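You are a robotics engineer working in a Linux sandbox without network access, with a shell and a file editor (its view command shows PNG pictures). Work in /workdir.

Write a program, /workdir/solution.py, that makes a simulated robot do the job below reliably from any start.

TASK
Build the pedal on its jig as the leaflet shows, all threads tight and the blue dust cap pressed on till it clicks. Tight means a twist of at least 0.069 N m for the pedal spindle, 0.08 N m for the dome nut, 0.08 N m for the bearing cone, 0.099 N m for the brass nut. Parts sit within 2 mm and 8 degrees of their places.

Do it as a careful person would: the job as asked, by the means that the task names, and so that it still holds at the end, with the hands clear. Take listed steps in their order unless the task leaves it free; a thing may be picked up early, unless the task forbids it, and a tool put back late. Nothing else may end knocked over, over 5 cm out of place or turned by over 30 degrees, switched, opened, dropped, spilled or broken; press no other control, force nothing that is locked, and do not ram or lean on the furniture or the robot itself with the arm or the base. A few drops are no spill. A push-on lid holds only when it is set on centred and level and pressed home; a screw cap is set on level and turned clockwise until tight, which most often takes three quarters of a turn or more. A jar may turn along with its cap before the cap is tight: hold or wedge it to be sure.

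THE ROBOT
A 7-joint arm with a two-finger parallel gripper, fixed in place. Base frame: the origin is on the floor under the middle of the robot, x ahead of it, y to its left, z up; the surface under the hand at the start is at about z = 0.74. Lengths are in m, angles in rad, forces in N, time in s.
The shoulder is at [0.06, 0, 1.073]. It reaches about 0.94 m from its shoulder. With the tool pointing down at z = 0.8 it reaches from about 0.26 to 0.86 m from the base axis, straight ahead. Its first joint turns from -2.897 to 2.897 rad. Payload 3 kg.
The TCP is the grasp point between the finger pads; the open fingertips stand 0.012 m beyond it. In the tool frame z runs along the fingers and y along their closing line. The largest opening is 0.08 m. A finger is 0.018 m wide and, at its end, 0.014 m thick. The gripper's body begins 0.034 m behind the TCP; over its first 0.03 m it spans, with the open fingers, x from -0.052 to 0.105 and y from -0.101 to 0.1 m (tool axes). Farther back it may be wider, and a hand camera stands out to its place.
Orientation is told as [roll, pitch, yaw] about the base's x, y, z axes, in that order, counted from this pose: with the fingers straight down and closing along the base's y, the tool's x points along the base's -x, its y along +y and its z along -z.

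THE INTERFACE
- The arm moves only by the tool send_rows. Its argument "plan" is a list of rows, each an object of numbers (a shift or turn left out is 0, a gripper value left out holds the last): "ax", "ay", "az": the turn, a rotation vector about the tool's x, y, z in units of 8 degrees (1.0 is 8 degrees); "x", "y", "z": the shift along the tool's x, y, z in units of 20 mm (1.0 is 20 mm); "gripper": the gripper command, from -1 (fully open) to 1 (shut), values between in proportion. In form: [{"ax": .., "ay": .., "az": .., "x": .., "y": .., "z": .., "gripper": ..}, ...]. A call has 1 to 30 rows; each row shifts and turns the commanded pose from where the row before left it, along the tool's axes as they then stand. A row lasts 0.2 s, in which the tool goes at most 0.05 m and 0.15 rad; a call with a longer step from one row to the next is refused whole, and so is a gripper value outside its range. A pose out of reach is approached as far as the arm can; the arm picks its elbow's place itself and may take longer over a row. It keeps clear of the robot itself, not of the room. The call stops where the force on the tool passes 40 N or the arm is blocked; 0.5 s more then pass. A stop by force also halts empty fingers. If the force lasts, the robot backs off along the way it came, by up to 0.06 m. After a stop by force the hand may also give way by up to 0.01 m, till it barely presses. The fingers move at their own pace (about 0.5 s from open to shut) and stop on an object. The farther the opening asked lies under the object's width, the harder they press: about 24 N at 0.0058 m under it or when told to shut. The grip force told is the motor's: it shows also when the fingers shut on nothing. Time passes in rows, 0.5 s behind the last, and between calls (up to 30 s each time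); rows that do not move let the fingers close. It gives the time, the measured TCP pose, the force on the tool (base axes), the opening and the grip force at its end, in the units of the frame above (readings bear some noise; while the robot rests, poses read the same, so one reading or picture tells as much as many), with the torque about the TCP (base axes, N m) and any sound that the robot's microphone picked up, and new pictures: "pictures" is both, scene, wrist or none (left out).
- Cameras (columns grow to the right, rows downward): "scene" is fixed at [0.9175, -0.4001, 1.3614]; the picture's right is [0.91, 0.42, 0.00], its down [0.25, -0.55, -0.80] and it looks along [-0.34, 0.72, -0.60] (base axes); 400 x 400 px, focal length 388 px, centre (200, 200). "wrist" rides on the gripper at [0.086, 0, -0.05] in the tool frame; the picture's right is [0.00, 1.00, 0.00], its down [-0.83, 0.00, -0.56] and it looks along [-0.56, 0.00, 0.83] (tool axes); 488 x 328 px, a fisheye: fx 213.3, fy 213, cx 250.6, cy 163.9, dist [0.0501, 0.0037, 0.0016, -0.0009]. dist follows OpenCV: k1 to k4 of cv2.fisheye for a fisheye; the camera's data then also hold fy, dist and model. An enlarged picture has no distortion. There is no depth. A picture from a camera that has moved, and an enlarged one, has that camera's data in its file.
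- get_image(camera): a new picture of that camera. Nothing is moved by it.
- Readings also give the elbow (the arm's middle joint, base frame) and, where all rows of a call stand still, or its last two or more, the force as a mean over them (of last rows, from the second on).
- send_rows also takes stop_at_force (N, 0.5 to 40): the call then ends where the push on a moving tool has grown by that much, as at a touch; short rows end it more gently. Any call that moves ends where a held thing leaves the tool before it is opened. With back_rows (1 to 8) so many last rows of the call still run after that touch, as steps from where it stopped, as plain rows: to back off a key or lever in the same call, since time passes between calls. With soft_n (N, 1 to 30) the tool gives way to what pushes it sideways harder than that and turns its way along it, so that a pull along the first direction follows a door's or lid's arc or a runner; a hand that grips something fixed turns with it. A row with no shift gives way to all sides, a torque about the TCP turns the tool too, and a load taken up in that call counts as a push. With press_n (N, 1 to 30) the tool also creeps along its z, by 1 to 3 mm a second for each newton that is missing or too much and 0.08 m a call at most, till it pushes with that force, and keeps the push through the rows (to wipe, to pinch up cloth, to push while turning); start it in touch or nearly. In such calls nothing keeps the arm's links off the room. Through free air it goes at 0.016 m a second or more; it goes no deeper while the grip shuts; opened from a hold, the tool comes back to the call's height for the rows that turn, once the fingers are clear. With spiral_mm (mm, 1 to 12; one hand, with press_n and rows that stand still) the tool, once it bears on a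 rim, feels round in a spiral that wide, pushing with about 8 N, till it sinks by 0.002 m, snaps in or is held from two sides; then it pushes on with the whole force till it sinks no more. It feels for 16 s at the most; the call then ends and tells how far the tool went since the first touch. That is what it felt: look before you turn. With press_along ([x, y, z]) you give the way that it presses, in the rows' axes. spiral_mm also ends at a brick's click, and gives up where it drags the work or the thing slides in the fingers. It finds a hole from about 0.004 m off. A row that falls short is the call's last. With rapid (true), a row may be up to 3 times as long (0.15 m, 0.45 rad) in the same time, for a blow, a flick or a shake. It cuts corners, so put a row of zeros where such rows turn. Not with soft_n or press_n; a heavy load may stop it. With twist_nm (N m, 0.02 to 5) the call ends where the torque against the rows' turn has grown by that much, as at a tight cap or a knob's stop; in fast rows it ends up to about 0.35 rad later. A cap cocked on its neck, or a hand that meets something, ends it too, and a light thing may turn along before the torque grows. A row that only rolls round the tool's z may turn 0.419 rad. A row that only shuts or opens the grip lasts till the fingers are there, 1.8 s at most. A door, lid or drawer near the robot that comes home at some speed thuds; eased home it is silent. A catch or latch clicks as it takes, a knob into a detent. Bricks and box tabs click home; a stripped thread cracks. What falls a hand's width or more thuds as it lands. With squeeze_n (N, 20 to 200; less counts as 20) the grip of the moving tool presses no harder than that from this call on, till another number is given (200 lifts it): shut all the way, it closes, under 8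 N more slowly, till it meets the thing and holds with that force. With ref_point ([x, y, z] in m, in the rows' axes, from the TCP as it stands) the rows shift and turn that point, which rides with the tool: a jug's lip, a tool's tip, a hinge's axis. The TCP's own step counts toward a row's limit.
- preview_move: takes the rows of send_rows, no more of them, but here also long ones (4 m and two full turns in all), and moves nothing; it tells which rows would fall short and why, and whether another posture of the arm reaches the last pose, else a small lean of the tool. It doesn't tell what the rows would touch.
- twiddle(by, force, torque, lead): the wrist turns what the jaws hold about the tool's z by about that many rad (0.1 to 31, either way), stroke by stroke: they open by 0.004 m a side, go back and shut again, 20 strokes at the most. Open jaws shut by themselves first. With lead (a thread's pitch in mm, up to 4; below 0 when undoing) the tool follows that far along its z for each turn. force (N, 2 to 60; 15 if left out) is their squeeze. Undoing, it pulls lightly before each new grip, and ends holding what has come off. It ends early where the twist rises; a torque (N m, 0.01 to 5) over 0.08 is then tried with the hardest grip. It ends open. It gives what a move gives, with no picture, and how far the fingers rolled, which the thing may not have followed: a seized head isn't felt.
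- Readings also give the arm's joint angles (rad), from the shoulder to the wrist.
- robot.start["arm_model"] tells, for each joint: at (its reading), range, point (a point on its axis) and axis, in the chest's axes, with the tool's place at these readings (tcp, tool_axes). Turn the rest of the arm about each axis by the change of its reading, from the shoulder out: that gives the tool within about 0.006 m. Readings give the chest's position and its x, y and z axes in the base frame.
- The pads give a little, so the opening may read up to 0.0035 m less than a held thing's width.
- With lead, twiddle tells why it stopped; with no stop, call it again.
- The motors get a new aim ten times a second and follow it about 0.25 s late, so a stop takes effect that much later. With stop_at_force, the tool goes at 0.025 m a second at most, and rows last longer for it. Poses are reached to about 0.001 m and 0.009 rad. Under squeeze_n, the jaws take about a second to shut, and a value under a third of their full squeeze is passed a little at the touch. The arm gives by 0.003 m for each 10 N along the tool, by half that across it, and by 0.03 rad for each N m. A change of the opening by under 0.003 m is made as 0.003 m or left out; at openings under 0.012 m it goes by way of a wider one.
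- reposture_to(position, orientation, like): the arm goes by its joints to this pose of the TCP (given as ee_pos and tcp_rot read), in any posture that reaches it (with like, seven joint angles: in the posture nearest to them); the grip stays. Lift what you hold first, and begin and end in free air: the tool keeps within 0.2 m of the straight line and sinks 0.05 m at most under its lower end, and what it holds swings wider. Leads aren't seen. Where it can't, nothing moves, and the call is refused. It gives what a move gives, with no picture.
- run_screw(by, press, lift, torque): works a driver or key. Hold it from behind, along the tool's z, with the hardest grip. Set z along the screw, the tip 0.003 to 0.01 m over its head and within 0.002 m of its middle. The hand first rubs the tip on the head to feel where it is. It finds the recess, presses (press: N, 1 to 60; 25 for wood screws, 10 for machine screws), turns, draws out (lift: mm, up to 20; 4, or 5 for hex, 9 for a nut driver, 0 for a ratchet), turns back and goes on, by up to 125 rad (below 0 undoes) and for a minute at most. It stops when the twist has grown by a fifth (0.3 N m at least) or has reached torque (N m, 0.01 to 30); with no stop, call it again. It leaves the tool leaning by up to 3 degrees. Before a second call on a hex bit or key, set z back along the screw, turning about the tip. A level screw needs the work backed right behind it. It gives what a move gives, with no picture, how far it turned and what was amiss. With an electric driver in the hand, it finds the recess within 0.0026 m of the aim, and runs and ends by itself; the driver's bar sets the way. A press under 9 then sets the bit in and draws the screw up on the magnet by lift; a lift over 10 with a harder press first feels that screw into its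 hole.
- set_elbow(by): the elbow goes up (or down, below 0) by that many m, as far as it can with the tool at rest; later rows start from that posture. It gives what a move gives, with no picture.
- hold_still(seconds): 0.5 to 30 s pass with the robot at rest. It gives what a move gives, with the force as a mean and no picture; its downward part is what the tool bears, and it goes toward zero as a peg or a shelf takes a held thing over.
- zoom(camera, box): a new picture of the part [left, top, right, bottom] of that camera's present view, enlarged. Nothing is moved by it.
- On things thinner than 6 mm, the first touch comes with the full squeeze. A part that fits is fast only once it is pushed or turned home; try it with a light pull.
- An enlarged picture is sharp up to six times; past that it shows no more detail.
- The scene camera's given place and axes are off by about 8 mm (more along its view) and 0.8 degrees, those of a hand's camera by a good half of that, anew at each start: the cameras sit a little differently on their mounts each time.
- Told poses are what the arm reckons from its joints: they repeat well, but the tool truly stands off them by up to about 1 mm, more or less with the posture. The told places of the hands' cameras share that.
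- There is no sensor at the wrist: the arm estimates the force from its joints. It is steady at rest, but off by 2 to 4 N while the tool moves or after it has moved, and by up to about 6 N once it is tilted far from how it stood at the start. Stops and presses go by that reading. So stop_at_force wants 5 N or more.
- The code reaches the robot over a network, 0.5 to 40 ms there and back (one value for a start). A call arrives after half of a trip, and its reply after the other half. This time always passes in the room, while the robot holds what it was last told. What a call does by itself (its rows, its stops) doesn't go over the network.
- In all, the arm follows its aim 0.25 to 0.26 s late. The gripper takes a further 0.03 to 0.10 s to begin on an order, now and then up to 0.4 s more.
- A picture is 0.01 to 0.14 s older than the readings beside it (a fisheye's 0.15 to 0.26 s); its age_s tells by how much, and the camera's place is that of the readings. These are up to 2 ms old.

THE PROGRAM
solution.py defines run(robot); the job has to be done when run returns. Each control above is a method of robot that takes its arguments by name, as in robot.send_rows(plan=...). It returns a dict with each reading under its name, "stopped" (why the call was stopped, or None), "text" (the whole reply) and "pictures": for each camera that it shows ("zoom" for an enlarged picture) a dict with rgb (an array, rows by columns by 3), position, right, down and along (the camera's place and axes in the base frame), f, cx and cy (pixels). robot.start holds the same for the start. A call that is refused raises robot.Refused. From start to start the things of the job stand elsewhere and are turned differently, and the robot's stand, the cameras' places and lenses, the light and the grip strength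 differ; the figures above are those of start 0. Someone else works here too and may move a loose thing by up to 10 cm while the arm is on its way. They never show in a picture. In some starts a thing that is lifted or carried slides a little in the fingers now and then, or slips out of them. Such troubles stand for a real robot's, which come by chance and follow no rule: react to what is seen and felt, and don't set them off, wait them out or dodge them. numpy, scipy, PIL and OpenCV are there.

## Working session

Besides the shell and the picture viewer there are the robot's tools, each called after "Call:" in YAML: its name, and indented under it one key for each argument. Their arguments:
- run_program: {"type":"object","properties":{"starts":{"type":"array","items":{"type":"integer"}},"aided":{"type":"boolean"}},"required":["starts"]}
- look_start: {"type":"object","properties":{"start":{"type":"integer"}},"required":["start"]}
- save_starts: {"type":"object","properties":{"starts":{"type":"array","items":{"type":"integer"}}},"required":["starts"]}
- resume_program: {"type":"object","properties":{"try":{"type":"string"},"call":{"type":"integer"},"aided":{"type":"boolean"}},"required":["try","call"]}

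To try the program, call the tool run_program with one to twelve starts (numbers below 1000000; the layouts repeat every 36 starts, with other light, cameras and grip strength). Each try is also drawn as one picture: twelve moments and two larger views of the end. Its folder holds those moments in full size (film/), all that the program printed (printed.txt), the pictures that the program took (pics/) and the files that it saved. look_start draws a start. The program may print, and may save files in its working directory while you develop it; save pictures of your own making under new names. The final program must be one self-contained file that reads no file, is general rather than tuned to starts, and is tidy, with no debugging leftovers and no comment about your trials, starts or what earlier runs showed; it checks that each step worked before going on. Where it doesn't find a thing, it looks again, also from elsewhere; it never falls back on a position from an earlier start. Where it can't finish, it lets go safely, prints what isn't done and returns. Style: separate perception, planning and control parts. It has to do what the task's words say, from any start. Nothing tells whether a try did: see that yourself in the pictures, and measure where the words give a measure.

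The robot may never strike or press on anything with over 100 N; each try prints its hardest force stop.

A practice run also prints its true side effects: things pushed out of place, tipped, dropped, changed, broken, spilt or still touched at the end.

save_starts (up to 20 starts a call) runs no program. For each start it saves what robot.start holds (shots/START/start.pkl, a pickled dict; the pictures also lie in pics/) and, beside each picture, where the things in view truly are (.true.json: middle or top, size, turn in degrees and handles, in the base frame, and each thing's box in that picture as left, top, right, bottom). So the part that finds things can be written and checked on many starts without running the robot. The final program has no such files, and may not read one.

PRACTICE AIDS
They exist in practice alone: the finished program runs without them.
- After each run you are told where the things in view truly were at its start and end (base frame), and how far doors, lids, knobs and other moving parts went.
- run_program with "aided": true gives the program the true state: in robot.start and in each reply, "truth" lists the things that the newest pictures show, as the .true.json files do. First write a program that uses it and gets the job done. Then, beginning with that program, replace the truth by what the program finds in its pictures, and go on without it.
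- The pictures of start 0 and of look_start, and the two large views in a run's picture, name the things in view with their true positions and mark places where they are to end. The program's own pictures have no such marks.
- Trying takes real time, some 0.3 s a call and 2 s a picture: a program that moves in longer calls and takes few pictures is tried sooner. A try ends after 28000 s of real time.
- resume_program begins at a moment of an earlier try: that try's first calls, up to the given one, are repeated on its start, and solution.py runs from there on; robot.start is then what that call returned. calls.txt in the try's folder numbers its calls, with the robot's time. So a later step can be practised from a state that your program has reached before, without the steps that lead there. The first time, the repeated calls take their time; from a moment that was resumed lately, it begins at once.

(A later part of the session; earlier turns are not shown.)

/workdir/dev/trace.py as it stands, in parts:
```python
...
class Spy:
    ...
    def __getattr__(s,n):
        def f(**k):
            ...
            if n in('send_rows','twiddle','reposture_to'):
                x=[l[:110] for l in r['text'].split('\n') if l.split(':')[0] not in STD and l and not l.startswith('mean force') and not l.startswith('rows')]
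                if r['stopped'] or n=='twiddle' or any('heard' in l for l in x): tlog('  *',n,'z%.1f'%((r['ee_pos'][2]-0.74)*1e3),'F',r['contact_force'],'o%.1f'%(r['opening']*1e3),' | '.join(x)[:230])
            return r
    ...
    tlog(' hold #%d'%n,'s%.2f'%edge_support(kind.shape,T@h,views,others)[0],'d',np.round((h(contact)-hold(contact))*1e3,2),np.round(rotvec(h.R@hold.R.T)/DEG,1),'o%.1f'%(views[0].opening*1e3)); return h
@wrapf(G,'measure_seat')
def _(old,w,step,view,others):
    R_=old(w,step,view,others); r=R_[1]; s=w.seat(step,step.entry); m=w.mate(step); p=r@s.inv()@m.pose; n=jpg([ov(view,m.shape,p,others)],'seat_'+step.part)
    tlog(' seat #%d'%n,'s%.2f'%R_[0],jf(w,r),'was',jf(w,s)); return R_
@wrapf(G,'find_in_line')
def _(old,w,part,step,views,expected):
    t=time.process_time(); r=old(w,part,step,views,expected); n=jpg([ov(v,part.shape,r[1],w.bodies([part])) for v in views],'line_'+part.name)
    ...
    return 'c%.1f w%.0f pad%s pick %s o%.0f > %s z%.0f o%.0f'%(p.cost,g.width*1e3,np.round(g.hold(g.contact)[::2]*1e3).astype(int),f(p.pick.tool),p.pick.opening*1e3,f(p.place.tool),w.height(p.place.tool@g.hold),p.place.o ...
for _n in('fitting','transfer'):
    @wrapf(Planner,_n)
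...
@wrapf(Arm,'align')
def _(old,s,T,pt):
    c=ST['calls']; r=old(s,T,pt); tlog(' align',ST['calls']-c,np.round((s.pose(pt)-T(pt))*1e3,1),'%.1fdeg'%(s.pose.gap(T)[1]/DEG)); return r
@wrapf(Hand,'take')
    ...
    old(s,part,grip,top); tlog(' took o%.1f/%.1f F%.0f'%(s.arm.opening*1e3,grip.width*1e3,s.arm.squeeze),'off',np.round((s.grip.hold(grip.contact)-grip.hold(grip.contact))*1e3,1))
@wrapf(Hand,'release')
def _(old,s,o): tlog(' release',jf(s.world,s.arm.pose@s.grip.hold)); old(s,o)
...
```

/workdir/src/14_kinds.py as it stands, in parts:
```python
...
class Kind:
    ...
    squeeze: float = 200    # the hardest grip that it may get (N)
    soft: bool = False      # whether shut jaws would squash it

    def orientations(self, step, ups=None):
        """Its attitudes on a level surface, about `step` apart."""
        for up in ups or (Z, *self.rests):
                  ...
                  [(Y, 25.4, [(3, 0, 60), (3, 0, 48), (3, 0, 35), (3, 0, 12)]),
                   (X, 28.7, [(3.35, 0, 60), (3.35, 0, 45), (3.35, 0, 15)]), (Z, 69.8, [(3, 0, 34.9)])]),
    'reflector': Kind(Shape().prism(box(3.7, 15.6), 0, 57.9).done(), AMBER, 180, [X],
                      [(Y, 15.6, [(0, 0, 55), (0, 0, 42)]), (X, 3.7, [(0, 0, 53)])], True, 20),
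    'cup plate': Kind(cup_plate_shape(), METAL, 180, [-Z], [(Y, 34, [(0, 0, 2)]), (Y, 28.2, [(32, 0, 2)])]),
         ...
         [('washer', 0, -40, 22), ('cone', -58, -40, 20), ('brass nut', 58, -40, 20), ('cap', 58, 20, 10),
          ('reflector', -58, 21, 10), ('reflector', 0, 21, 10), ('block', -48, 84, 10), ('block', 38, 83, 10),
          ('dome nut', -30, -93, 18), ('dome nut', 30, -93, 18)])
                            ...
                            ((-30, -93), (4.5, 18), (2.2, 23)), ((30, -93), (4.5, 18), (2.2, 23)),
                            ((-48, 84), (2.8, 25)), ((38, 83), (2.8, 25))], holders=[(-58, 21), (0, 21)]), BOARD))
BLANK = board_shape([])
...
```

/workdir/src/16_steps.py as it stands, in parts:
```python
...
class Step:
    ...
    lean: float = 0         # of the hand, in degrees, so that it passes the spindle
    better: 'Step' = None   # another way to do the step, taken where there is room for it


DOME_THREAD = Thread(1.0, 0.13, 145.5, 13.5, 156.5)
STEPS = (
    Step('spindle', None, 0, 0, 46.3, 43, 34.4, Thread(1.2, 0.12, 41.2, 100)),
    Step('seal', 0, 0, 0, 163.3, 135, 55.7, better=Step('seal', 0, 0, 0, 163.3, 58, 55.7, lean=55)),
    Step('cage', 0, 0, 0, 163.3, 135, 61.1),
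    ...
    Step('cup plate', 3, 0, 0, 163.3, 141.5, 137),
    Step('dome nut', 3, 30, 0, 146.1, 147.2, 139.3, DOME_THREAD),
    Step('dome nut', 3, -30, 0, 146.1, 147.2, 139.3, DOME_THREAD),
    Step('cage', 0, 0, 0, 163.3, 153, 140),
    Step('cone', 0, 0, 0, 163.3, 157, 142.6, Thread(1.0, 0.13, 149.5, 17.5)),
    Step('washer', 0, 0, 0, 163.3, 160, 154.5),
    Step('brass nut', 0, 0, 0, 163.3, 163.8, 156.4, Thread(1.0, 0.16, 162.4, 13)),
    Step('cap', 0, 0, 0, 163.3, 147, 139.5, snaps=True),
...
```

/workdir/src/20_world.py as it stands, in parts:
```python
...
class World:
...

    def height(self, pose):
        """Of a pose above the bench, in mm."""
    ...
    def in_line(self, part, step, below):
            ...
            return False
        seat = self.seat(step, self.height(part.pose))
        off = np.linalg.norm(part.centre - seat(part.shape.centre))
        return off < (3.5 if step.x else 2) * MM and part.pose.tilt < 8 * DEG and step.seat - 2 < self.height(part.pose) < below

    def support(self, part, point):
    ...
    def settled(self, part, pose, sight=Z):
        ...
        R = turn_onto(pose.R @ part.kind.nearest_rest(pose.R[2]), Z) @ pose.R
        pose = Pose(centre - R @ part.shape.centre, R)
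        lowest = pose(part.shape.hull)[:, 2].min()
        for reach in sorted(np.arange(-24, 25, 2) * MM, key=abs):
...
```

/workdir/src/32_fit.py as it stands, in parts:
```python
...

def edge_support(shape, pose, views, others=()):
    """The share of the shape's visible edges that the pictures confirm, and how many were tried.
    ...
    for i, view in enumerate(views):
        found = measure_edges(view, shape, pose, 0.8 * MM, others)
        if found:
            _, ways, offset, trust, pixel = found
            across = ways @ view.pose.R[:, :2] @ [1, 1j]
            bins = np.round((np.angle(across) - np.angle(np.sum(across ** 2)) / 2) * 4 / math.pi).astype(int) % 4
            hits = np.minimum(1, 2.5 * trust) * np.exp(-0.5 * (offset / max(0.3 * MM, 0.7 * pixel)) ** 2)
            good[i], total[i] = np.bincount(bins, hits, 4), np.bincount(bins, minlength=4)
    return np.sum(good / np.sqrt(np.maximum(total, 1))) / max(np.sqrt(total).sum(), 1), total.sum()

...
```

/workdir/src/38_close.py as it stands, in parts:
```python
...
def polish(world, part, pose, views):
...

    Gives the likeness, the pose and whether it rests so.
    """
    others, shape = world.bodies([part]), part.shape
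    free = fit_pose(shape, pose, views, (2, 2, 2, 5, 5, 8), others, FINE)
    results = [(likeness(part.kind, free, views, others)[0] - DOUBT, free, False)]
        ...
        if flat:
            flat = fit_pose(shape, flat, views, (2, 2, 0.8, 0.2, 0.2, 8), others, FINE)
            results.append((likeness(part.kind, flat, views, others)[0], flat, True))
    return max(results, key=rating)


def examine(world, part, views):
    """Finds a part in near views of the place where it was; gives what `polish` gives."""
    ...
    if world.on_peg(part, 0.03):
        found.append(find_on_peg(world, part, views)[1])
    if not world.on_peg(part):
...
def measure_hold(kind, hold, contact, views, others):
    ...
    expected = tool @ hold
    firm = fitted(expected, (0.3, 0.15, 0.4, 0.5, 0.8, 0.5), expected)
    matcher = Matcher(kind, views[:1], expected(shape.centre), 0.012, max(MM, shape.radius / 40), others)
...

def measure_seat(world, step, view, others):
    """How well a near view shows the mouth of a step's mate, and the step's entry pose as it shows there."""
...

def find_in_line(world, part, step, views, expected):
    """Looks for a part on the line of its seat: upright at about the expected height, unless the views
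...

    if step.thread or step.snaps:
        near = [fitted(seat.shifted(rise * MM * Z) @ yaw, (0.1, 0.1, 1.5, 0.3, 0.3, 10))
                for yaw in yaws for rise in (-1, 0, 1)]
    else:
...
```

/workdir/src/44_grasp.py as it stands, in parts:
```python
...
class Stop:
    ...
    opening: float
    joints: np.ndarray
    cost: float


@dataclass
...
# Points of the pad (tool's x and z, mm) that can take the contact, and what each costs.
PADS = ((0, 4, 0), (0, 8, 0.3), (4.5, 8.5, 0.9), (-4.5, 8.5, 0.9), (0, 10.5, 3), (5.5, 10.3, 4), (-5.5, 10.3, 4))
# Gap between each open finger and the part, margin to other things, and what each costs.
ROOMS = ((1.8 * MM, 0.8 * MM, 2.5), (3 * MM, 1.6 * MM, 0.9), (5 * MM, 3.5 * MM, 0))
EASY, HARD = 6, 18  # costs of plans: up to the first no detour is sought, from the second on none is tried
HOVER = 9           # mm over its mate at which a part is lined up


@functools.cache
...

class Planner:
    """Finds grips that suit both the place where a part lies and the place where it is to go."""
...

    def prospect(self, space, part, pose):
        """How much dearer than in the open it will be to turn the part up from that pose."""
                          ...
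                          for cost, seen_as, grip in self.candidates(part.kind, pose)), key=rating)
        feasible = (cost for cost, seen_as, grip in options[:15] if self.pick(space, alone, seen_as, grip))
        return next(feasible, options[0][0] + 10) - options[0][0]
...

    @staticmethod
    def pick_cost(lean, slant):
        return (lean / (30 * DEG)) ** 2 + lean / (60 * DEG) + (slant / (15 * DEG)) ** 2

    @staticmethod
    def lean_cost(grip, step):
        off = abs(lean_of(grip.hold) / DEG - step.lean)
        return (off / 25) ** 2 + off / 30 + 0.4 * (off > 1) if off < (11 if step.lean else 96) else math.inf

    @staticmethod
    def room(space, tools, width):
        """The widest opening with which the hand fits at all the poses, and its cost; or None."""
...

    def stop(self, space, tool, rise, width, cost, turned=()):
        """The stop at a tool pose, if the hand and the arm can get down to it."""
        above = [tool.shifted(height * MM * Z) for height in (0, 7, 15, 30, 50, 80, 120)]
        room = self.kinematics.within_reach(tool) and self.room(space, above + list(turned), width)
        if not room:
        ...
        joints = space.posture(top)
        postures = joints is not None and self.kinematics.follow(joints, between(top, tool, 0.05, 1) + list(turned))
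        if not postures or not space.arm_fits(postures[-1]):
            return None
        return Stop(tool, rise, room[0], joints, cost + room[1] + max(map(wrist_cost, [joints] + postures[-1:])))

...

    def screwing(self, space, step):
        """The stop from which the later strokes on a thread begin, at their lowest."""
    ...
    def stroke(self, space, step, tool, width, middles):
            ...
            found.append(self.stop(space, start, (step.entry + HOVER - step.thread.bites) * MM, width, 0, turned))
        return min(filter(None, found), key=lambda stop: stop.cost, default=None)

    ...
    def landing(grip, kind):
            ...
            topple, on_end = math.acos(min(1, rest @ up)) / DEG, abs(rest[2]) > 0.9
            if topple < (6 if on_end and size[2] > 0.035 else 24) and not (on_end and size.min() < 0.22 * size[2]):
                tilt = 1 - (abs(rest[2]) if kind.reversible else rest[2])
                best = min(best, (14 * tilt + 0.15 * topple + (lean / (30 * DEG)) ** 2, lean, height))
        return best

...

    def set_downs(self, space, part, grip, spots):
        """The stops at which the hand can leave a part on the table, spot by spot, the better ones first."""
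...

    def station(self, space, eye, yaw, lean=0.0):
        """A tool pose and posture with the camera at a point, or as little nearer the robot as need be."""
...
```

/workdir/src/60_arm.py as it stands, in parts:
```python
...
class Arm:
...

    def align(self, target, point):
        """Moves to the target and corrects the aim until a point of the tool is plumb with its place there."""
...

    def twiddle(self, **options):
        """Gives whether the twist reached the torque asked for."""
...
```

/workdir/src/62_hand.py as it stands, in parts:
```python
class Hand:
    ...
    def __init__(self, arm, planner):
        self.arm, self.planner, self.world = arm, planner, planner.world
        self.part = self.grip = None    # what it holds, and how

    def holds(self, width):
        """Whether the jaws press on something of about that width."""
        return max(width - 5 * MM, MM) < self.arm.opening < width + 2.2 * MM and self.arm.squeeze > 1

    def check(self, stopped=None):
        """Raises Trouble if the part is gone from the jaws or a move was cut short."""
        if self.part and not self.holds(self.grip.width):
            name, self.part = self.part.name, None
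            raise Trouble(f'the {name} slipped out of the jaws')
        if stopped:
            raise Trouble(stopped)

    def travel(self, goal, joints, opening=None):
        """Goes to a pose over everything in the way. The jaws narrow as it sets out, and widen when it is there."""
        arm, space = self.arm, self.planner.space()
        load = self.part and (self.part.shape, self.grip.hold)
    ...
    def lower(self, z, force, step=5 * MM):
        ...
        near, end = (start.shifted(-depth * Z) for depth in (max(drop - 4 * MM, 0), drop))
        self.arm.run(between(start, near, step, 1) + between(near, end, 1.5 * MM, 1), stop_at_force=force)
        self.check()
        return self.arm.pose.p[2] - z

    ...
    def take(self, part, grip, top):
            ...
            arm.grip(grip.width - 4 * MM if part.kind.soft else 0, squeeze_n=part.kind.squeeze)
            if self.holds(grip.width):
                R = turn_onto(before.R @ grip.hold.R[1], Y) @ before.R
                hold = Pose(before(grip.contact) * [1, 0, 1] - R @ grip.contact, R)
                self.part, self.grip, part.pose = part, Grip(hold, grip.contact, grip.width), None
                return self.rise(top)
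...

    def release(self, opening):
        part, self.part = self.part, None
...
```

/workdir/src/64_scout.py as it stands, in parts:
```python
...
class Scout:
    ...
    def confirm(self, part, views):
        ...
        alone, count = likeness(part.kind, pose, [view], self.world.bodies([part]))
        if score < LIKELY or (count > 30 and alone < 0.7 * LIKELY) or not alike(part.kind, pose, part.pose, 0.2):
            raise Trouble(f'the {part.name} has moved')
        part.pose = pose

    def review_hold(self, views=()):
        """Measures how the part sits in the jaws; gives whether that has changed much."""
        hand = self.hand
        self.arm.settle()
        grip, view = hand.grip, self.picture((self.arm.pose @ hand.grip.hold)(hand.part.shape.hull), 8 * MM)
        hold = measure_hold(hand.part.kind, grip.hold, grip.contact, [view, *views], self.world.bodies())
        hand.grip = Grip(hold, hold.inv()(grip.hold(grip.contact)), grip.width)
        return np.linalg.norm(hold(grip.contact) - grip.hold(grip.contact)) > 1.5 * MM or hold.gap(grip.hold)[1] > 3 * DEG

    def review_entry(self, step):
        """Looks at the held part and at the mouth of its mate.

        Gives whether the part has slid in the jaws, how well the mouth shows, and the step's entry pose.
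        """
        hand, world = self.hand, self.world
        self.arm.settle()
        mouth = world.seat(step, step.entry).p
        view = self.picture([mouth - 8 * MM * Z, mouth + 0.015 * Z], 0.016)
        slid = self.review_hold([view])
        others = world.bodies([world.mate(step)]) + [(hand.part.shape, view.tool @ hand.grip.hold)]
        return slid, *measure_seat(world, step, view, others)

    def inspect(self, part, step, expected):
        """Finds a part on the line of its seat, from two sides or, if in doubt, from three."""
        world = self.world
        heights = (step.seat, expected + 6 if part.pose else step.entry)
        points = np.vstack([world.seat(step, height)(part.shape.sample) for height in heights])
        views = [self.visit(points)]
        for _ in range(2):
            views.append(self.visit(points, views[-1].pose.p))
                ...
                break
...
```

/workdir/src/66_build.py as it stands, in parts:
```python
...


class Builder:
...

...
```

```bash
cd /workdir; cp -r src /tmp/src_028; python3 - <<'E'
import re
def sub(f,a,b,n=1):
    s=open(f).read(); assert s.count(a)>=1,(f,a); assert n==0 or s.count(a)==n,(f,a,s.count(a)); open(f,'w').write(s.replace(a,b))
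K='src/14_kinds.py'
sub(K,"""    soft: bool = False      # whether shut jaws would squash it
""","""    soft: bool = False      # whether shut jaws would squash it
    keyed: bool = False     # whether its holder sets its heading
    boxy: bool = False      # whether its outline stays the same when it is turned over or round
""")
sub(K,"""(Z, 69.8, [(3, 0, 34.9)])]),""","""(Z, 69.8, [(3, 0, 34.9)])], boxy=True),""")
sub(K,"""[(Y, 15.6, [(0, 0, 55), (0, 0, 42)]), (X, 3.7, [(0, 0, 53)])], True, 20),""","""[(X, 3.7, [(0, 0, 53.5)]), (Y, 15.6, [(0, 0, 55), (0, 0, 42)])], True, 20, keyed=True),""")
sub(K,"('reflector', -58, 21, 10), ('reflector', 0, 21, 10)","('reflector', -57.5, 20.5, 10), ('reflector', 0.5, 20.5, 10)")
sub(K,"holders=[(-58, 21), (0, 21)]","holders=[(-57.5, 20.5), (0.5, 20.5)]")
S='src/16_steps.py'
sub(S,"Step('dome nut', 3,","Step('dome nut', 9,",2)
sub(S,"149.5, 17.5)","149.5, 18.5)"); sub(S,"162.4, 13)","162.4, 14.5)")
sub(S,"""taken where there is room for it
""","""taken where there is room for it

    @property
    def rocks(self):
        \"\"\"Whether the mate belongs to the pedal's body, which has play on the spindle.\"\"\"
        return self.mate not in (None, 0)
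""")
W='src/20_world.py'
sub(W,'''    def height(self, pose):''','''    def nominal(self, step):
        """The seat of a step's part if nothing had any play."""
        mate = self.jig.pose if step.mate is None else self.nominal(STEPS[step.mate])
        return upright([*mate(step.x * MM * X)[:2], self.level + step.seat * MM], mate.yaw + step.turn * DEG)

    def height(self, pose):''')
sub(W,'''        seat = self.seat(step, self.height(part.pose))
        off = np.linalg.norm(part.centre - seat(part.shape.centre))
        return off < (3.5 if step.x else 2) * MM and part.pose.tilt < 8 * DEG and step.seat - 2 < self.height(part.pose) < below
''','''        off = np.linalg.norm((part.centre - self.nominal(step)(part.shape.centre))[:2])
        return (off < (4.5 if step.x or step.thread else 2.5) * MM and part.pose.tilt < (15 if step.thread else 8) * DEG
                and step.seat - 2 < self.height(part.pose) < below)
''')
sub(W,'''        pose = Pose(centre - R @ part.shape.centre, R)
''','''        if part.kind.keyed and self.on_peg(part):
            R = self.peg(part).R
        pose = Pose(centre - R @ part.shape.centre, R)
''')
F='src/32_fit.py'
sub(F,'''def edge_support(shape, pose, views, others=()):''','''def edge_hits(view, shape, pose, others):
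    """For each visible edge point, how well the picture confirms it (0 to 1) and the direction across it."""
    found = measure_edges(view, shape, pose, 0.8 * MM, others)
    if found is None:
        return np.zeros(0), np.zeros((0, 3))
    _, ways, offset, trust, pixel = found
    return np.minimum(1, 2.5 * trust) * np.exp(-0.5 * (offset / max(0.3 * MM, 0.7 * pixel)) ** 2), ways


def edge_support(shape, pose, views, others=()):''')
sub(F,'''        found = measure_edges(view, shape, pose, 0.8 * MM, others)
        if found:
            _, ways, offset, trust, pixel = found
            across = ways @ view.pose.R[:, :2] @ [1, 1j]
            bins = np.round((np.angle(across) - np.angle(np.sum(across ** 2)) / 2) * 4 / math.pi).astype(int) % 4
            hits = np.minimum(1, 2.5 * trust) * np.exp(-0.5 * (offset / max(0.3 * MM, 0.7 * pixel)) ** 2)
            good[i], total[i] = np.bincount(bins, hits, 4), np.bincount(bins, minlength=4)
''','''        hits, ways = edge_hits(view, shape, pose, others)
        across = ways @ view.pose.R[:, :2] @ [1, 1j]
        bins = np.round((np.angle(across) - np.angle(np.sum(across ** 2)) / 2) * 4 / math.pi).astype(int) % 4
        good[i], total[i] = np.bincount(bins, hits, 4), np.bincount(bins, minlength=4)
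''')
C='src/38_close.py'
sub(C,'''    Gives the likeness, the pose and whether it rests so.
    """
    others, shape = world.bodies([part]), part.shape
''','''    Gives the likeness, the pose and whether it is plain that the part rests so.
    """
    others, shape = world.bodies([part]), part.shape
    turn = 0.4 if part.kind.keyed and world.on_peg(part) else 8
''')
sub(C,"(2, 2, 0.8, 0.2, 0.2, 8)","(2, 2, 0.8, 0.2, 0.2, turn)")
sub(C,'''    return max(results, key=rating)


def examine''','''    score, pose, plain = max(results, key=rating)
    if part.kind.boxy:
        pose, lead = likeliest_flip(shape, pose, views, others)
        plain = plain and lead > 8
    return score, pose, plain


def likeliest_flip(shape, pose, views, others):
    """Of the four poses that fill the same box, the one with the most edges confirmed, and its lead."""
    flips = [pose @ Pose().turned(math.pi * axis, shape.centre) for axis in (0 * X, X, Y, Z)]
    evidence = [sum((edge_hits(view, shape, flip, others)[0] - 0.3).sum() for view in views) for flip in flips]
    return flips[np.argmax(evidence)], np.diff(sorted(evidence))[-1]


def examine''')
sub(C,"        found.append(find_on_peg(world, part, views)[1])","        found += [world.peg(part), find_on_peg(world, part, views)[1]]")
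sub(C,"(0.3, 0.15, 0.4, 0.5, 0.8, 0.5), expected)","(0.45, 0.15, 0.3, 0.5, 1.2, 0.5), expected)")
s=open(C).read(); a=s.index('def measure_seat'); b=s.index('def find_in_line')
s=s[:a]+'''def measure_seat(world, step, views, others):
    """How well near views show the mouth of a step's mate, and the step's entry pose as it shows there."""
    mate, seat = world.mate(step), world.seat(step, step.entry)
    mouth = mate.pose.inv() @ seat
    start = world.nominal(STEPS[step.mate]) if step.rocks else mate.pose
    play = 1.5 * MM * (lattice(2, 1, 0) @ seat.R.T if step.rocks else lattice(0, 0, 0))
    spread = (1, 1, 0.05, 0.3, 0.3, 3 if step.rocks else 0.1)
    fits = [fit_pose(mate.shape, start.shifted(shift), views, spread, others, FINE, pivot=mouth.p) for shift in play]
    support, seen = max(((edge_support(mate.shape, pose, views, others)[0], pose) for pose in fits), key=rating)
    seen = (seen if support > LIKELY else start) @ mouth
    return support, upright([*seen.p[:2], seat.p[2]], seen.yaw)


'''+s[b:]; open(C,'w').write(s)
sub(C,"(0.1, 0.1, 1.5, 0.3, 0.3, 10))","(slack, slack, 1.5, 0.3, 0.3, 10))")
sub(C,"""    if step.thread or step.snaps:
""","""    if step.thread or step.snaps:
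        slack = 0.5 if step.rocks and len(views) > 1 else 0.1
""")
sub(W,'''    def nominal(self, step):''','''    def move_mate(self, step, entry):
        """Notes that the step's entry has been seen at that pose, if its mate is one that can move."""
        if step.rocks:
            mate = self.mate(step)
            mate.pose = entry @ self.seat(step, step.entry).inv() @ mate.pose

    def nominal(self, step):''')

G='src/44_grasp.py'
sub(G,"""    joints: np.ndarray
    cost: float
""","""    joints: np.ndarray
    cost: float
    onward: list        # poses through which the tool goes on from there
""")
sub(G,"""PADS = ((0, 4, 0), (0, 8, 0.3), (4.5, 8.5, 0.9), (-4.5, 8.5, 0.9), (0, 10.5, 3), (5.5, 10.3, 4), (-5.5, 10.3, 4))""",
"""PADS = ((0, 4, 0), (0, 8, 0.3), (4.5, 8.5, 0.9), (-4.5, 8.5, 0.9), (5, 9.3, 2), (-5, 9.3, 2), (0, 10.5, 3),
        (5.5, 10.3, 4), (-5.5, 10.3, 4))""")
sub(G,"ROOMS = ((1.8 * MM, 0.8 * MM, 2.5), (3 * MM, 1.6 * MM, 0.9), (5 * MM, 3.5 * MM, 0))","ROOMS = ((5 * MM, 3.5 * MM, 0), (3 * MM, 1.6 * MM, 0.9), (4 * MM, 0.8 * MM, 2), (1.8 * MM, 0.8 * MM, 3))")
s=open(G).read(); a=s.index('    @staticmethod\n    def room'); b=s.index('    @staticmethod\n    def shade')
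s=s[:a]+'''    @staticmethod
    def room(space, tools, width):
        """The best opening with which the hand fits at all the poses, and its cost; or None."""
        def fitting(gap, margin, cost):
            opening = min(max(width + 2 * gap, 0.0125), 0.08)
            return all(space.hand_fits(tool, opening, margin) for tool in tools) and (opening, cost)

        tightest = fitting(*ROOMS[-1])
        return next(filter(None, itertools.starmap(fitting, ROOMS[:-1])), tightest) if tightest else None

'''+s[b:]
s=s.replace("def stop(self, space, tool, rise, width, cost, turned=()):","def stop(self, space, tool, rise, width, cost, onward=()):").replace("above + list(turned)","above + list(onward)").replace("0.05, 1) + list(turned))","0.05, 1) + list(onward))")
s=s.replace("max(map(wrist_cost, [joints] + postures[-1:])))","max(map(wrist_cost, [joints, postures[-1]])), onward)")
s=s.replace("def prospect(self, space, part, pose):","def prospect(self, space, part, pose, depth=15):").replace("in options[:15] if","in options[:depth] if")
s=s.replace('''            if topple < (6 if on_end and size[2] > 0.035 else 24) and not (on_end and size.min() < 0.22 * size[2]):
                tilt = 1 - (abs(rest[2]) if kind.reversible else rest[2])
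                best = min(best, (14 * tilt + 0.15 * topple + (lean / (30 * DEG)) ** 2, lean, height))
''','''            stays = topple < (6 if on_end and size[2] > 0.035 else 24) and not (on_end and size.min() < 0.22 * size[2])
            tilt = 1 - (abs(rest[2]) if kind.reversible else rest[2])
            best = min(best, (100 * (not stays) + 14 * tilt + 0.15 * topple + (lean / (30 * DEG)) ** 2, lean, height))
''')
s=s.replace('''    def station(self''','''    def refuge(self, part, grip, peg):
        """A stop at which a held part goes back into the pose that it had on its peg, or else onto a bare spot."""
        space = self.space()
        stops = [self.stop(space, peg @ turn @ grip.hold.inv(), 0.03, grip.width, 0) for turn in part.kind.turns if peg]
        return cheapest_stop(stops) or next(self.set_downs(space, part, grip, self.spots(part, space)), None)

    def sweep(self, part, paddle):
        """The best way to take a reflector and push a small part with it to where the jaws can reach that."""
        space = self.space([part, paddle])
        pushes = sorted(self.pushes(space, part, paddle.shape), key=rating)

        def place(grip):
            stops = (self.stop(space, start @ turn @ grip.hold.inv(), 0.015, grip.width, cost,
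                               [start.shifted(s * push) @ turn @ grip.hold.inv() for s in (0.25, 0.5, 0.75, 1)])
                     for cost, start, push in pushes for turn in paddle.kind.turns)
            upright_blade = abs(grip.hold(Z)[2] - grip.hold.p[2]) > 0.4 and grip.hold(grip.contact)[2] < grip.hold.p[2]
            return cheapest_stop(itertools.islice(filter(None, stops), 4)) if upright_blade else None

        return self.cheapest(self.space([paddle]), paddle, lambda grip: pushes[0][0], place, 40) if pushes else None

    def pushes(self, space, part, blade):
        """Straight pushes with a blade that free a part: their cost, the blade's first pose and its shift."""
        floor, gap = self.world.floor(part.centre), 2.5 * MM
        for angle in np.arange(0, 360, 10) * DEG:
            way, side = along(angle), along(angle + math.pi / 2)
            behind = part.centre + way * (((part.pose(part.shape.hull) - part.centre) @ way).min() - gap - blade.high[0])
            starts = [(abs(off) / 2, upright([*(behind + off * MM * side)[:2], floor + 1.5 * MM], angle))
                      for off in (0, 2, -2, 4, -4)]
            for length in np.arange(5, 65, 5) * MM:
                starts = [(cost, start) for cost, start in starts if not any(
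                    space.touches(blade, start.shifted(d * way), MM, 0) for d in (length + gap, length - 5 * MM))]
                end = part.pose.shifted(length * way)
                if not starts or space.touches(part.shape, end.shifted(1.5 * MM * Z), 0.4 * MM, 0):
                    break
                floors = self.world.floor(end(part.shape.centre) + 4 * MM * lattice(1, 1, 0))
                if np.ptp(floors) < MM:
                    dearer = self.prospect(space, part, end.shifted((floors[0] - floor) * Z), 500)
                    if dearer < 10:
                        extra = dearer + 20 * length + 4 * (floors[0] < floor)
                        yield from ((cost + extra, start, (length + gap) * way) for cost, start in starts)
                    if dearer < 3:
                        break

    def station(self''')
s=s.replace("return min(filter(None, found), key=lambda stop: stop.cost, default=None)","return cheapest_stop(found)")
s=s.replace('''class Planner:''','''def cheapest_stop(stops):
    return min(filter(None, stops), key=lambda stop: stop.cost, default=None)


class Planner:''')
open(G,'w').write(s)
E
cat > dev/q6.py <<'E'
from s4 import *
from p1 import desc
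exec(open('/workdir/dev/trace.py').read().split('ST=')[0])
for i,at in ((4,None),(7,None),(4,(27.4,1.1)),(4,(45,3)),(4,(25,-24)),(7,(48,-12))):
    vs,w,cal=loadw(i); pl=Planner(w,cal.kinematics)
    nut=min([p for p in w.parts if p.name=='dome nut'],key=lambda p:np.linalg.norm(p.centre-w.jig.pose.p))
    nut.pose=w.jig.pose@upright(np.array([*at,10])*MM,0.3) if at else w.settled(nut,nut.pose)
    for n in range(3):
        t=time.time(); pad=[p for p in w.parts if p.name=='reflector'][0]; plan=pl.sweep(nut,pad); print(i,jf(w,nut.pose),desc(w,plan),'%.1fs'%(time.time()-t))
        if not plan: break
        push=plan.place.onward[-1].p-plan.place.tool.p; print('   blade',jf(w,plan.place.tool@plan.grip.hold),'push',np.round(push@w.jig.pose.R*1e3))
        nut.pose=nut.pose.shifted(push-2.5*MM*unit(push)); nut.pose=w.settled(nut,nut.pose); p=pl.transfer(nut); print('   then',jf(w,nut.pose),desc(w,p))
        if p: break
E
cd dev; timeout 550 python3 q6.py
```

```text
4 (9.4 22.7 10.0 y49.6 t0.0) c9.7 w4 pad[0 4] pick f85 l0 o14 > f34 l0 z11 o14 6.2s
   blade (18.7 16.4 11.5 y124.9 t0.0) push [-19.  27.  -0.]
   then (-7.8 47.3 -0.0 y49.6 t0.0) c4.2 w11 pad[5 9] pick f79 l-5 o19 > f173 l-4 z0 o21
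7 (22.0 -5.1 10.0 y-130.6 t0.0) c15.4 w4 pad[ 6 10] pick f-93 l-19 o14 > f170 l-19 z11 o12 10.1s
   blade (27.7 4.7 11.5 y-100.0 t0.0) push [ -8. -47.  -0.]
   then (14.2 -49.4 -0.0 y-130.6 t0.0) c1.8 w11 pad[5 8] pick f-100 l0 o17 > f-57 l0 z0 o21
4 (27.4 1.1 10.0 y17.2 t0.0) c11.1 w4 pad[5 8] pick f85 l0 o14 > f-175 l0 z11 o12 8.6s
   blade (26.3 -9.6 11.5 y-85.1 t0.0) push [-5. 57. -0.]
   then (22.7 55.9 -0.0 y17.2 t0.0) c3.4 w13 pad[5 8] pick f77 l0 o19 > f173 l0 z0 o23
4 (45.0 3.0 10.0 y17.2 t0.0) c7.6 w4 pad[0 4] pick f85 l0 o14 > f94 l0 z11 o14 9.2s
   blade (34.6 2.1 11.5 y-175.1 t0.0) push [27.  2.  0.]
   then (69.9 5.1 0.0 y17.2 t0.0) c3.6 w13 pad[5 8] pick f17 l0 o19 > f173 l0 z0 o23
4 (25.0 -24.0 10.0 y17.2 t0.0) c9.8 w4 pad[0 4] pick f85 l0 o14 > f44 l0 z11 o14 7.7s
   blade (16.5 -18.4 11.5 y134.9 t0.0) push [ 34. -34.   0.]
   then (56.8 -55.9 0.0 y17.2 t0.0) c5.4 w11 pad[5 9] pick f-12 l-10 o19 > f173 l-4 z1 o21
7 (48.0 -12.0 10.0 y17.2 t0.0) c11.3 w4 pad[0 4] pick f-93 l0 o14 > f-119 l0 z11 o12 5.1s
   blade (40.0 -5.1 11.5 y-30.0 t0.0) push [ 37. -21.  -0.]
   then (82.7 -32.0 -0.0 y17.2 t0.0) NONE
7 (82.7 -32.0 -0.0 y17.2 t0.0) c2.8 w4 pad[0 4] pick f-93 l0 o14 > f-19 l0 z1 o14 5.4s
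   blade (86.1 -22.4 1.5 y70.0 t0.0) push [-11. -31.  -0.]
   then (72.4 -60.2 -0.0 y17.2 t0.0) c5.0 w11 pad[5 8] pick f107 l10 o15 > f-57 l10 z0 o21
```

```bash
cd /workdir; python3 - <<'E'
def sub(f,a,b,n=1):
    s=open(f).read(); assert s.count(a)>=1,(f,a); assert n==0 or s.count(a)==n,(f,a,s.count(a)); open(f,'w').write(s.replace(a,b))
def between(f,a,b,new):
    s=open(f).read(); i=s.index(a); j=s.index(b,i) if b else len(s); open(f,'w').write(s[:i]+new+s[j:])
G='src/44_grasp.py'
between(G,"            upright_blade =","\n        return self.cheapest(self.space([paddle])","            return cheapest_stop(itertools.islice(filter(None, stops), 4))\n")
A='src/60_arm.py'
between(A,"    def align(","    def twiddle",'''    def align(self, target, point, fine=False):
        """Moves to the target and corrects the aim until a point of the tool is plumb with its place there.

        The arm moves in whole millimetres; `fine` lets a slight tilt take a point under the TCP the last of the way.
        """
        stopped = self.move(target, 0.01)
        for _ in range(6 if fine else 2):
            self.settle()
            point_now = self.pose(point)
            error, lever = (target(point) - point_now) * [1, 1, 0], self.pose.p[2] - point_now[2]
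            tilting = fine and lever > 0.025 and np.linalg.norm(error) < 0.9 * MM
            if stopped or np.linalg.norm(error) < (0.3 if tilting else 0.6) * MM:
                break
            stopped = self.move(self.aim.turned(np.cross(error, Z) / lever)) if tilting else self.shift(error)
        return stopped

    def reposture(self, goal):
        """Turns the joints evenly to a posture, in stages short enough to keep the tool near its course."""
        start = self.joints
        for share in steps(np.abs(goal - start)[:6].max(), 1.3)[1:]:
            joints = start + share * (goal - start)
            told = self.kinematics.chain(joints)[2]
            angles = Rotation.from_matrix(told.R @ DOWN).as_euler('xyz')
            try:
                reply = self._read(self.robot.reposture_to(position=told.p.tolist(), orientation=angles.tolist(),
                                                           like=joints.tolist()))
            except self.robot.Refused:
                return self._retrace(goal)
            self._aim = self._told if reply['stopped'] else told
            if reply['stopped']:
                return reply['stopped']
        return None

    def _retrace(self, goal):
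        """Leads the tool along the way that it would take if the joints turned evenly to a posture."""
        change, path = goal - self.joints, [self.aim]
        for share in steps(np.abs(change).max(), 0.1)[1:]:
            path += between(path[-1], self.kinematics.chain(self.joints + share * change)[2], 0.035, 0.13)
        return self.run(path[1:])

''')
H='src/62_hand.py'
between(H,"        self.part = self.grip = None","    def travel",'''        self.part = self.grip = None    # what it holds, and how
        self.peg = None                 # the pose in which that stood on its peg, if it did

    def holds(self, part, width):
        """Whether the jaws are closed on a part of about that width. A soft one may hardly press back."""
        pressing = self.arm.squeeze > 1 or part.kind.soft
        return pressing and max(width - 5.5 * MM, MM) < self.arm.opening < width + 2.2 * MM

    def check(self, stopped=None, may_touch=False):
        """Raises Trouble if the part is gone from the jaws or a move was cut short."""
        if self.part and ('left the tool' in (stopped or '') or not self.holds(self.part, self.grip.width)):
            name, self.part = self.part.name, None
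            raise Trouble(f'the {name} slipped out of the jaws')
        if stopped and not may_touch:
            raise Trouble(stopped)

''')
sub(H,'''        self.arm.run(between(start, near, step, 1) + between(near, end, 1.5 * MM, 1), stop_at_force=force)
        self.check()
''','''        path = between(start, near, step, 1) + between(near, end, 1.5 * MM, 1)
        self.check(self.arm.run(path, stop_at_force=force), may_touch=True)
''')
sub(H,"            if self.holds(grip.width):","            if self.holds(part, grip.width):")
sub(H,"                self.part, self.grip, part.pose = part,","                self.peg = part.pose if self.world.on_peg(part, 4 * MM) else None\n                self.part, self.grip, part.pose = part,")
sub(H,'''    def release(self, opening):''','''    def bring(self, goal, height, force):
        """Lines the held part up at a height over a pose and lowers it there; gives whether it got there."""
        tool = goal @ self.grip.hold.inv()
        self.check(self.arm.align(tool.shifted(height * Z), self.grip.hold.p, self.part.kind.keyed))
        return self.lower(tool.p[2], force, 3 * MM) < 2.5 * MM

    def release(self, opening):''')
S='src/64_scout.py'
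sub(S,'''        if score < LIKELY or (count > 30 and alone < 0.7 * LIKELY) or not alike(part.kind, pose, part.pose, 0.2):
            raise Trouble(f'the {part.name} has moved')
        part.pose = pose
''','''        if score < LIKELY or (count > 30 and alone < 0.7 * LIKELY):
            raise Trouble(f'the {part.name} has moved')
        part.pose, planned = pose, part.pose
        if not alike(part.kind, pose, planned, 0.2):
            raise Trouble(f'the {part.name} lies otherwise than it seemed')
''')
between(S,"    def review_hold",None,'''    def review_hold(self, views=()):
        """Measures how the part sits in the jaws; gives whether that has changed much."""
        hand, shape, grip = self.hand, self.hand.part.shape, self.hand.grip
        self.arm.settle()
        view = self.picture((self.arm.pose @ grip.hold)(shape.hull), 6 * MM + 0.3 * shape.radius)
        hold = measure_hold(hand.part.kind, grip.hold, grip.contact, [view, *views], self.world.bodies())
        hand.grip = Grip(hold, hold.inv()(grip.hold(grip.contact)), grip.width)
        shift = np.linalg.norm(hold(grip.contact) - grip.hold(grip.contact))
        return shift > 1.5 * MM or hold.gap(grip.hold)[1] > 3 * DEG

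    def review_entry(self, step):
        """Looks at the held part and at the mouth of its mate.

        Gives whether the part has slid in the jaws, how well the mouth shows, and the step's entry pose.
        """
        hand, world, mate = self.hand, self.world, self.world.mate(step)
        self.arm.settle()
        mouth, corners = world.seat(step, step.entry).p, mate.pose(mate.shape.hull)
        rim = corners[corners[:, 2] > corners[:, 2].max() - 5 * MM] if step.rocks else []
        view = self.picture([mouth - 0.012 * Z, mouth + 0.018 * Z, *rim], 0.012)
        slid = self.review_hold([view])
        others = world.bodies([mate]) + [(hand.part.shape, view.tool @ hand.grip.hold)]
        return slid, *measure_seat(world, step, [view], others)

    def locate(self, part, step, views, expected):
        """The likeness and pose of a part on the line of its seat, once that line has been checked."""
        world = self.world
        if step.x:
            others = world.bodies([world.mate(step), part]) + [(part.shape, world.seat(step, expected))]
            world.move_mate(step, measure_seat(world, step, views, others)[1])
        return find_in_line(world, part, step, views, expected)

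    def inspect(self, part, step, expected):
        """Finds a part on the line of its seat, from two sides or, if in doubt, from three."""
        world = self.world
        heights = (step.seat, expected + 6 if part.pose else step.entry)
        points = np.vstack([world.seat(step, height)(part.shape.sample) for height in heights])
        views = [self.visit(points)]
        for _ in range(2):
            views.append(self.visit(points, views[-1].pose.p))
            score, pose = self.locate(part, step, views, expected)
            if score > SURE and abs(world.height(pose) - expected) < 1.2:
                break
        part.pose = pose if score > LIKELY else None
''')
B='src/66_build.py'
sub(B,"SEATED = 1.5    # mm above its seat up to which a part counts as home\n","SEATED = 1.5    # mm above its seat up to which a part counts as home\nPROBE = 3.5     # mm by which a part that could tip the pedal is put in before another look\n")
sub(B,"            self.set_down(None)\n","            self.set_down()\n")
sub(B,'''                if other is None or not self.clear_away(other):
                    break
''','''                if not (self.clear_away(other) if other else self.sweep(part)):
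                    break
''')
between(B,"    def set_down","    def fetch",'''    def set_down(self, stop=None):
        """Leaves the held part at the stop; failing that, on its peg or on a bare spot."""
        hand, part = self.hand, self.hand.part
        for attempt in range(6):
            stop = stop or self.planner.refuge(part, hand.grip, hand.peg if attempt < 4 else None)
            if stop is None:
                break
            goal, top = stop.tool @ hand.grip.hold, stop.tool.p[2] + stop.rise
            hand.hover(stop)
            if not self.scout.review_hold() and (hand.bring(goal, stop.rise, 8) or attempt == 5):
                hand.release(stop.opening)
                part.pose = self.world.settled(part, part.pose) or part.pose
                return hand.rise(max(top, part.pose(part.shape.hull)[:, 2].max() + 0.022))
            hand.rise(top)
            stop = None
        raise Trouble(f'there is no place to put the {part.name} down')

    def sweep(self, part):
        """Pushes a small part out of a corner with a reflector, and puts that back; gives whether there was a way."""
        arm, hand = self.arm, self.hand
        paddle = next((p for p in self.world.loose() if p.name == 'reflector' and self.world.on_peg(p)), None)
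        if paddle is None or part.shape.radius > 0.016:
            return False
        views = self.find(paddle)
        plan = self.planner.sweep(part, paddle)
        if plan is None:
            return False
        self.take(paddle, plan, views)
        stop = plan.place
        hand.hover(stop)
        if not self.scout.review_hold() and hand.bring(stop.tool @ plan.grip.hold, stop.rise, 6):
            push, start = stop.onward[-1].p - stop.tool.p, arm.pose.p
            hand.check(arm.shift(push, 4 * MM, stop_at_force=7), may_touch=True)
            part.pose = part.pose.shifted(arm.pose.p - start - BLADE_GAP * unit(push))
            part.pose = self.world.settled(part, part.pose) or part.pose
            hand.check(arm.shift(-BLADE_GAP * unit(push)))
        hand.rise(stop.tool.p[2] + stop.rise)
        self.set_down()
        return True

    def perform(self, step):
        world, part = self.world, self.world.part_for(step)
        if part.pose is None:
            self.scout.inspect(part, step, step.seat)
        if not world.in_line(part, step, step.release + 1 if step.thread or step.snaps else step.seat + SEATED):
            self.place(part, *self.fetch(part, step))
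        if step.thread:
            self.screw(part, step)
        if step.snaps:
            self.press(part, step)
        if not world.in_line(part, step, step.seat + SEATED):
            raise Trouble(f'the {part.name} is not in its seat')
        world.built.append(part)

''')
sub(B,'''        """Takes a part in a grip that suits its step. Gives the way of doing the step and the stop where it ends."""''','''        """Takes a part in a grip that suits its step. Gives the way of doing the step and the plan for it."""''')
sub(B,"                return way, plan.place, plan.place.tool @ plan.grip.hold","                return way, plan")
sub(B,"def place(self, part, step, stop, goal):","def place(self, part, step, plan):")
sub(B,"stop = self.insert(part, step, stop, goal)","stop = self.insert(part, step, plan.place, plan.grip)")
between(B,"    def insert","    def screw",'''    def insert(self, part, step, stop, grip):
        """Lines the held part up over its mate and lowers it as far as the stop; gives the stop that it used."""
        hand, world = self.hand, self.world
        depth, tries = world.seat(step, step.entry).inv() @ stop.tool @ grip.hold, list(TRIES)
        for _ in range(len(TRIES) + 4):
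            hand.hover(stop)
            slid, shown, entry = self.scout.review_entry(step)
            world.move_mate(step, entry)
            if slid:
                stop = self.planner.install(self.planner.space(), part, hand.grip, step)
                if stop is None:
                    break
                depth = world.seat(step, step.entry).inv() @ stop.tool @ hand.grip.hold
                continue
            yaw, (ahead, left) = facing(self.arm.pose), tries.pop(0)
            shift = (ahead * along(yaw) + left * along(yaw + math.pi / 2)) * (0.6 if step.deepest else 1) * MM
            if self.slide_on(step, (entry @ depth).shifted(shift), shown):
                return stop
            hand.rise(stop.tool.p[2] + stop.rise)
            if not tries:
                break
        raise Trouble(f'the {part.name} does not go onto its place')

    def slide_on(self, step, target, shown):
        """Takes the held part from just over its mate straight down to the target; gives whether it went on."""
        arm, hand, world, hold = self.arm, self.hand, self.world, self.hand.grip.hold
        tool, sunk = target @ hold.inv(), (step.entry - world.height(target)) * MM
        hand.check(arm.align(tool.shifted((sunk + 3 * MM) * Z), hold.p, fine=bool(step.deepest)))
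        if step.lean and hand.lower(tool.p[2] + 8 * MM, 13) < 2 * MM:
            foot = world.jig.pose.p - target.p
            hand.check(arm.align(tool.shifted([*foot[:2], 8 * MM]), hold.p))
        if step.deepest:
            hand.lower(tool.p[2] + sunk - PROBE * MM, 8)
            if self.tipped(step, shown):
                return False
        if step.thread:
            hand.lower(tool.p[2] - 2.5 * MM, 7, 2 * MM)
        else:
            hand.lower(tool.p[2] + (0 if step.lean else 0.5) * MM, 13, 2.5 * MM)
        return world.height(arm.pose @ hold) < step.release + 1

    def tipped(self, step, shown):
        """Whether the held part has pushed its mate over instead of going in."""
        slid, still_shown, entry = self.scout.review_entry(step)
        return slid or still_shown < 0.75 * shown or entry.gap(self.world.seat(step, step.entry))[0] > 1.6 * MM

''')
between(B,"            score, part.pose = find_in_line","            height = min(",'''            view = self.scout.picture(part.pose(part.shape.hull), 0.012)
            score, part.pose = self.scout.locate(part, step, [view], height)
            if score < LIKELY or strokes > 3 and world.height(part.pose) > (before + height) / 2 + 0.3:
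                hand.rise(above.p[2])
                self.scout.inspect(part, step, height)
                if part.pose and world.height(part.pose) > thread.bites:
                    self.place(part, *self.fetch(part, step))
                raise Trouble(f'the {part.name} does not run down its thread')
''')
between(B,"        for force in (28, 36):","    def withdraw",'''        for force in (28, 36):
            if not self.snapped():
                hand.lower(stop.tool.p[2] - 0.014, force, 1.5 * MM)
                hand.rise(stop.tool.p[2] + stop.rise)
        self.scout.inspect(part, step, step.seat)
        if not self.snapped():
            raise Trouble(f'the {part.name} did not click')

    def snapped(self):
        return any('snap' in sound or 'click' in sound for sound in self.arm.sounds)

''')
sub(G,"floor, gap = self.world.floor(part.centre), 2.5 * MM","floor, gap = self.world.floor(part.centre), BLADE_GAP")
sub(G,"HOVER = 9           # mm over its mate at which a part is lined up\n","HOVER = 9           # mm over its mate at which a part is lined up\nBLADE_GAP = 2.5 * MM    # between a part and the blade that comes down behind it\n")
T='dev/trace.py'
between(T,"@wrapf(G,'measure_seat')","@wrapf(G,'find_in_line')",'''@wrapf(G,'measure_seat')
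def _(old,w,step,views,others):
    R_=old(w,step,views,others); r=R_[1]; s=w.seat(step,step.entry); m=w.mate(step); p=r@s.inv()@m.pose
    n=jpg([ov(v,m.shape,p,others) for v in views],'seat_'+step.part) if ST['b'].hand.part else 0
    tlog(' seat #%d'%n,'s%.2f'%R_[0],jf(w,r),'was',jf(w,s)); return R_
''')
sub(T,"def _(old,s,T,pt):\n    c=ST['calls']; r=old(s,T,pt);","def _(old,s,T,pt,*a,**k):\n    c=ST['calls']; r=old(s,T,pt,*a,**k);")
sub(T,"for _n in('fitting','transfer'):","for _n in('fitting','transfer','sweep'):")
sub(T,"and not l.startswith('rows')]","and (not l.startswith('rows') or 'short' in l)]; ST['F']=r['contact_force']")
sub(T,"or any('heard' in l for l in x)","or any('heard' in l or 'short' in l for l in x)")
sub(T,"' | '.join(x)[:230]","' | '.join(x).replace('the force on the tool changed by as much as was asked; the commanded pose now lies on the ro','TOUCH')[:200]")
sub(T,"@wrapf(Hand,'release')","""@wrapf(Hand,'lower')
def _(old,s,z,*a):
    r=old(s,z,*a)
    if r>1.2*MM: tlog(' lower short %.1f'%(r*1e3),ST['F'],np.round(s.arm.joints,2))
    return r
@wrapf(Hand,'release')""")
E
grep -n heard runs/028_start54/log.txt | cut -c1-220; dev/mk.sh '' ; cd dev; timeout 500 python3 p1.py 7 3 6 8 2>&1 | cut -c1-130
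```

```text
244:1371 815   * send_rows z180.8 F [0.2, 0.9, 4.3] o0.0 heard: snap | stopped in row 23: the force on the tool changed by as much as was asked; the commanded pose now lies on the r
== 3
  awkward ['cap'] 1.8s
   T cap tilt 0 c2.7 w31 pad[0 4] pick f-104 l-25 o41 > f147 l-25 z0 o41 4.6s
  awkward [] 1.2s
   better c9.9 w28 pad[-4  8] pick f-30 l-50 o38 > f-180 l-50 z58 o34 2.1s
   total 16 s
== 6
  awkward ['dome nut', 'cap'] 2.5s
   T dome nut tilt 0 NONE 0.3s
   T cap tilt 179 c22.0 w31 pad[0 8] pick f-75 l-45 o41 > f166 l29 z21 o41 14.8s
  awkward ['dome nut', 'cap'] 2.3s
   T dome nut tilt 0 NONE 0.1s
   T cap tilt 90 c7.6 w31 pad[0 4] pick f166 l-40 o37 > f166 l29 z6 o41 1.3s
  awkward ['dome nut'] 2.8s
   T dome nut tilt 0 NONE 0.1s
   better c10.1 w28 pad[-4  8] pick f-165 l-45 o38 > f-180 l-45 z57 o36 1.7s
   10 dome nut tilt 0 NONE 0.0s
   T dome nut tilt 0 c6.5 w11 pad[-5  9] pick f-127 l-35 o21 > f-174 l-35 z0 o21 0.1s
   total 33 s
== 8
  awkward ['rod plate', 'dome nut', 'cap'] 3.0s
   T rod plate tilt 100 c21.7 w66 pad[4 8] pick f70 l25 o72 > f163 l25 z18 o76 1.9s
   T dome nut tilt 0 c2.7 w11 pad[-5  8] pick f-115 l-4 o17 > f102 l-4 z0 o21 0.2s
   T cap tilt 179 c22.0 w31 pad[0 8] pick f-104 l20 o41 > f-44 l-54 z21 o41 2.0s
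  awkward ['rod plate', 'cap'] 1.6s
   T rod plate tilt 100 c9.9 w66 pad[-4  8] pick f-16 l-40 o74 > f127 l54 z1 o76 0.2s
   T cap tilt 90 c7.5 w31 pad[0 4] pick f-44 l20 o41 > f-74 l-54 z4 o41 0.7s
  awkward [] 2.0s
   better c9.8 w28 pad[-4  8] pick f-45 l-49 o38 > f-180 l-50 z58 o34 2.4s
   total 21 s
```

```bash
cd /workdir; python3 - <<'E'
def sub(f,a,b,n=1):
    s=open(f).read(); assert s.count(a)==n,(f,a,s.count(a)); open(f,'w').write(s.replace(a,b))
sub('src/66_build.py',"        if paddle is None or part.shape.radius > 0.016:\n","        if paddle is None or part.shape.radius > 0.016 or self.planner.transfer(part, self.world.loose()):\n")
E
dev/mk.sh 'LAST=0'
```

```text
(no output)
```

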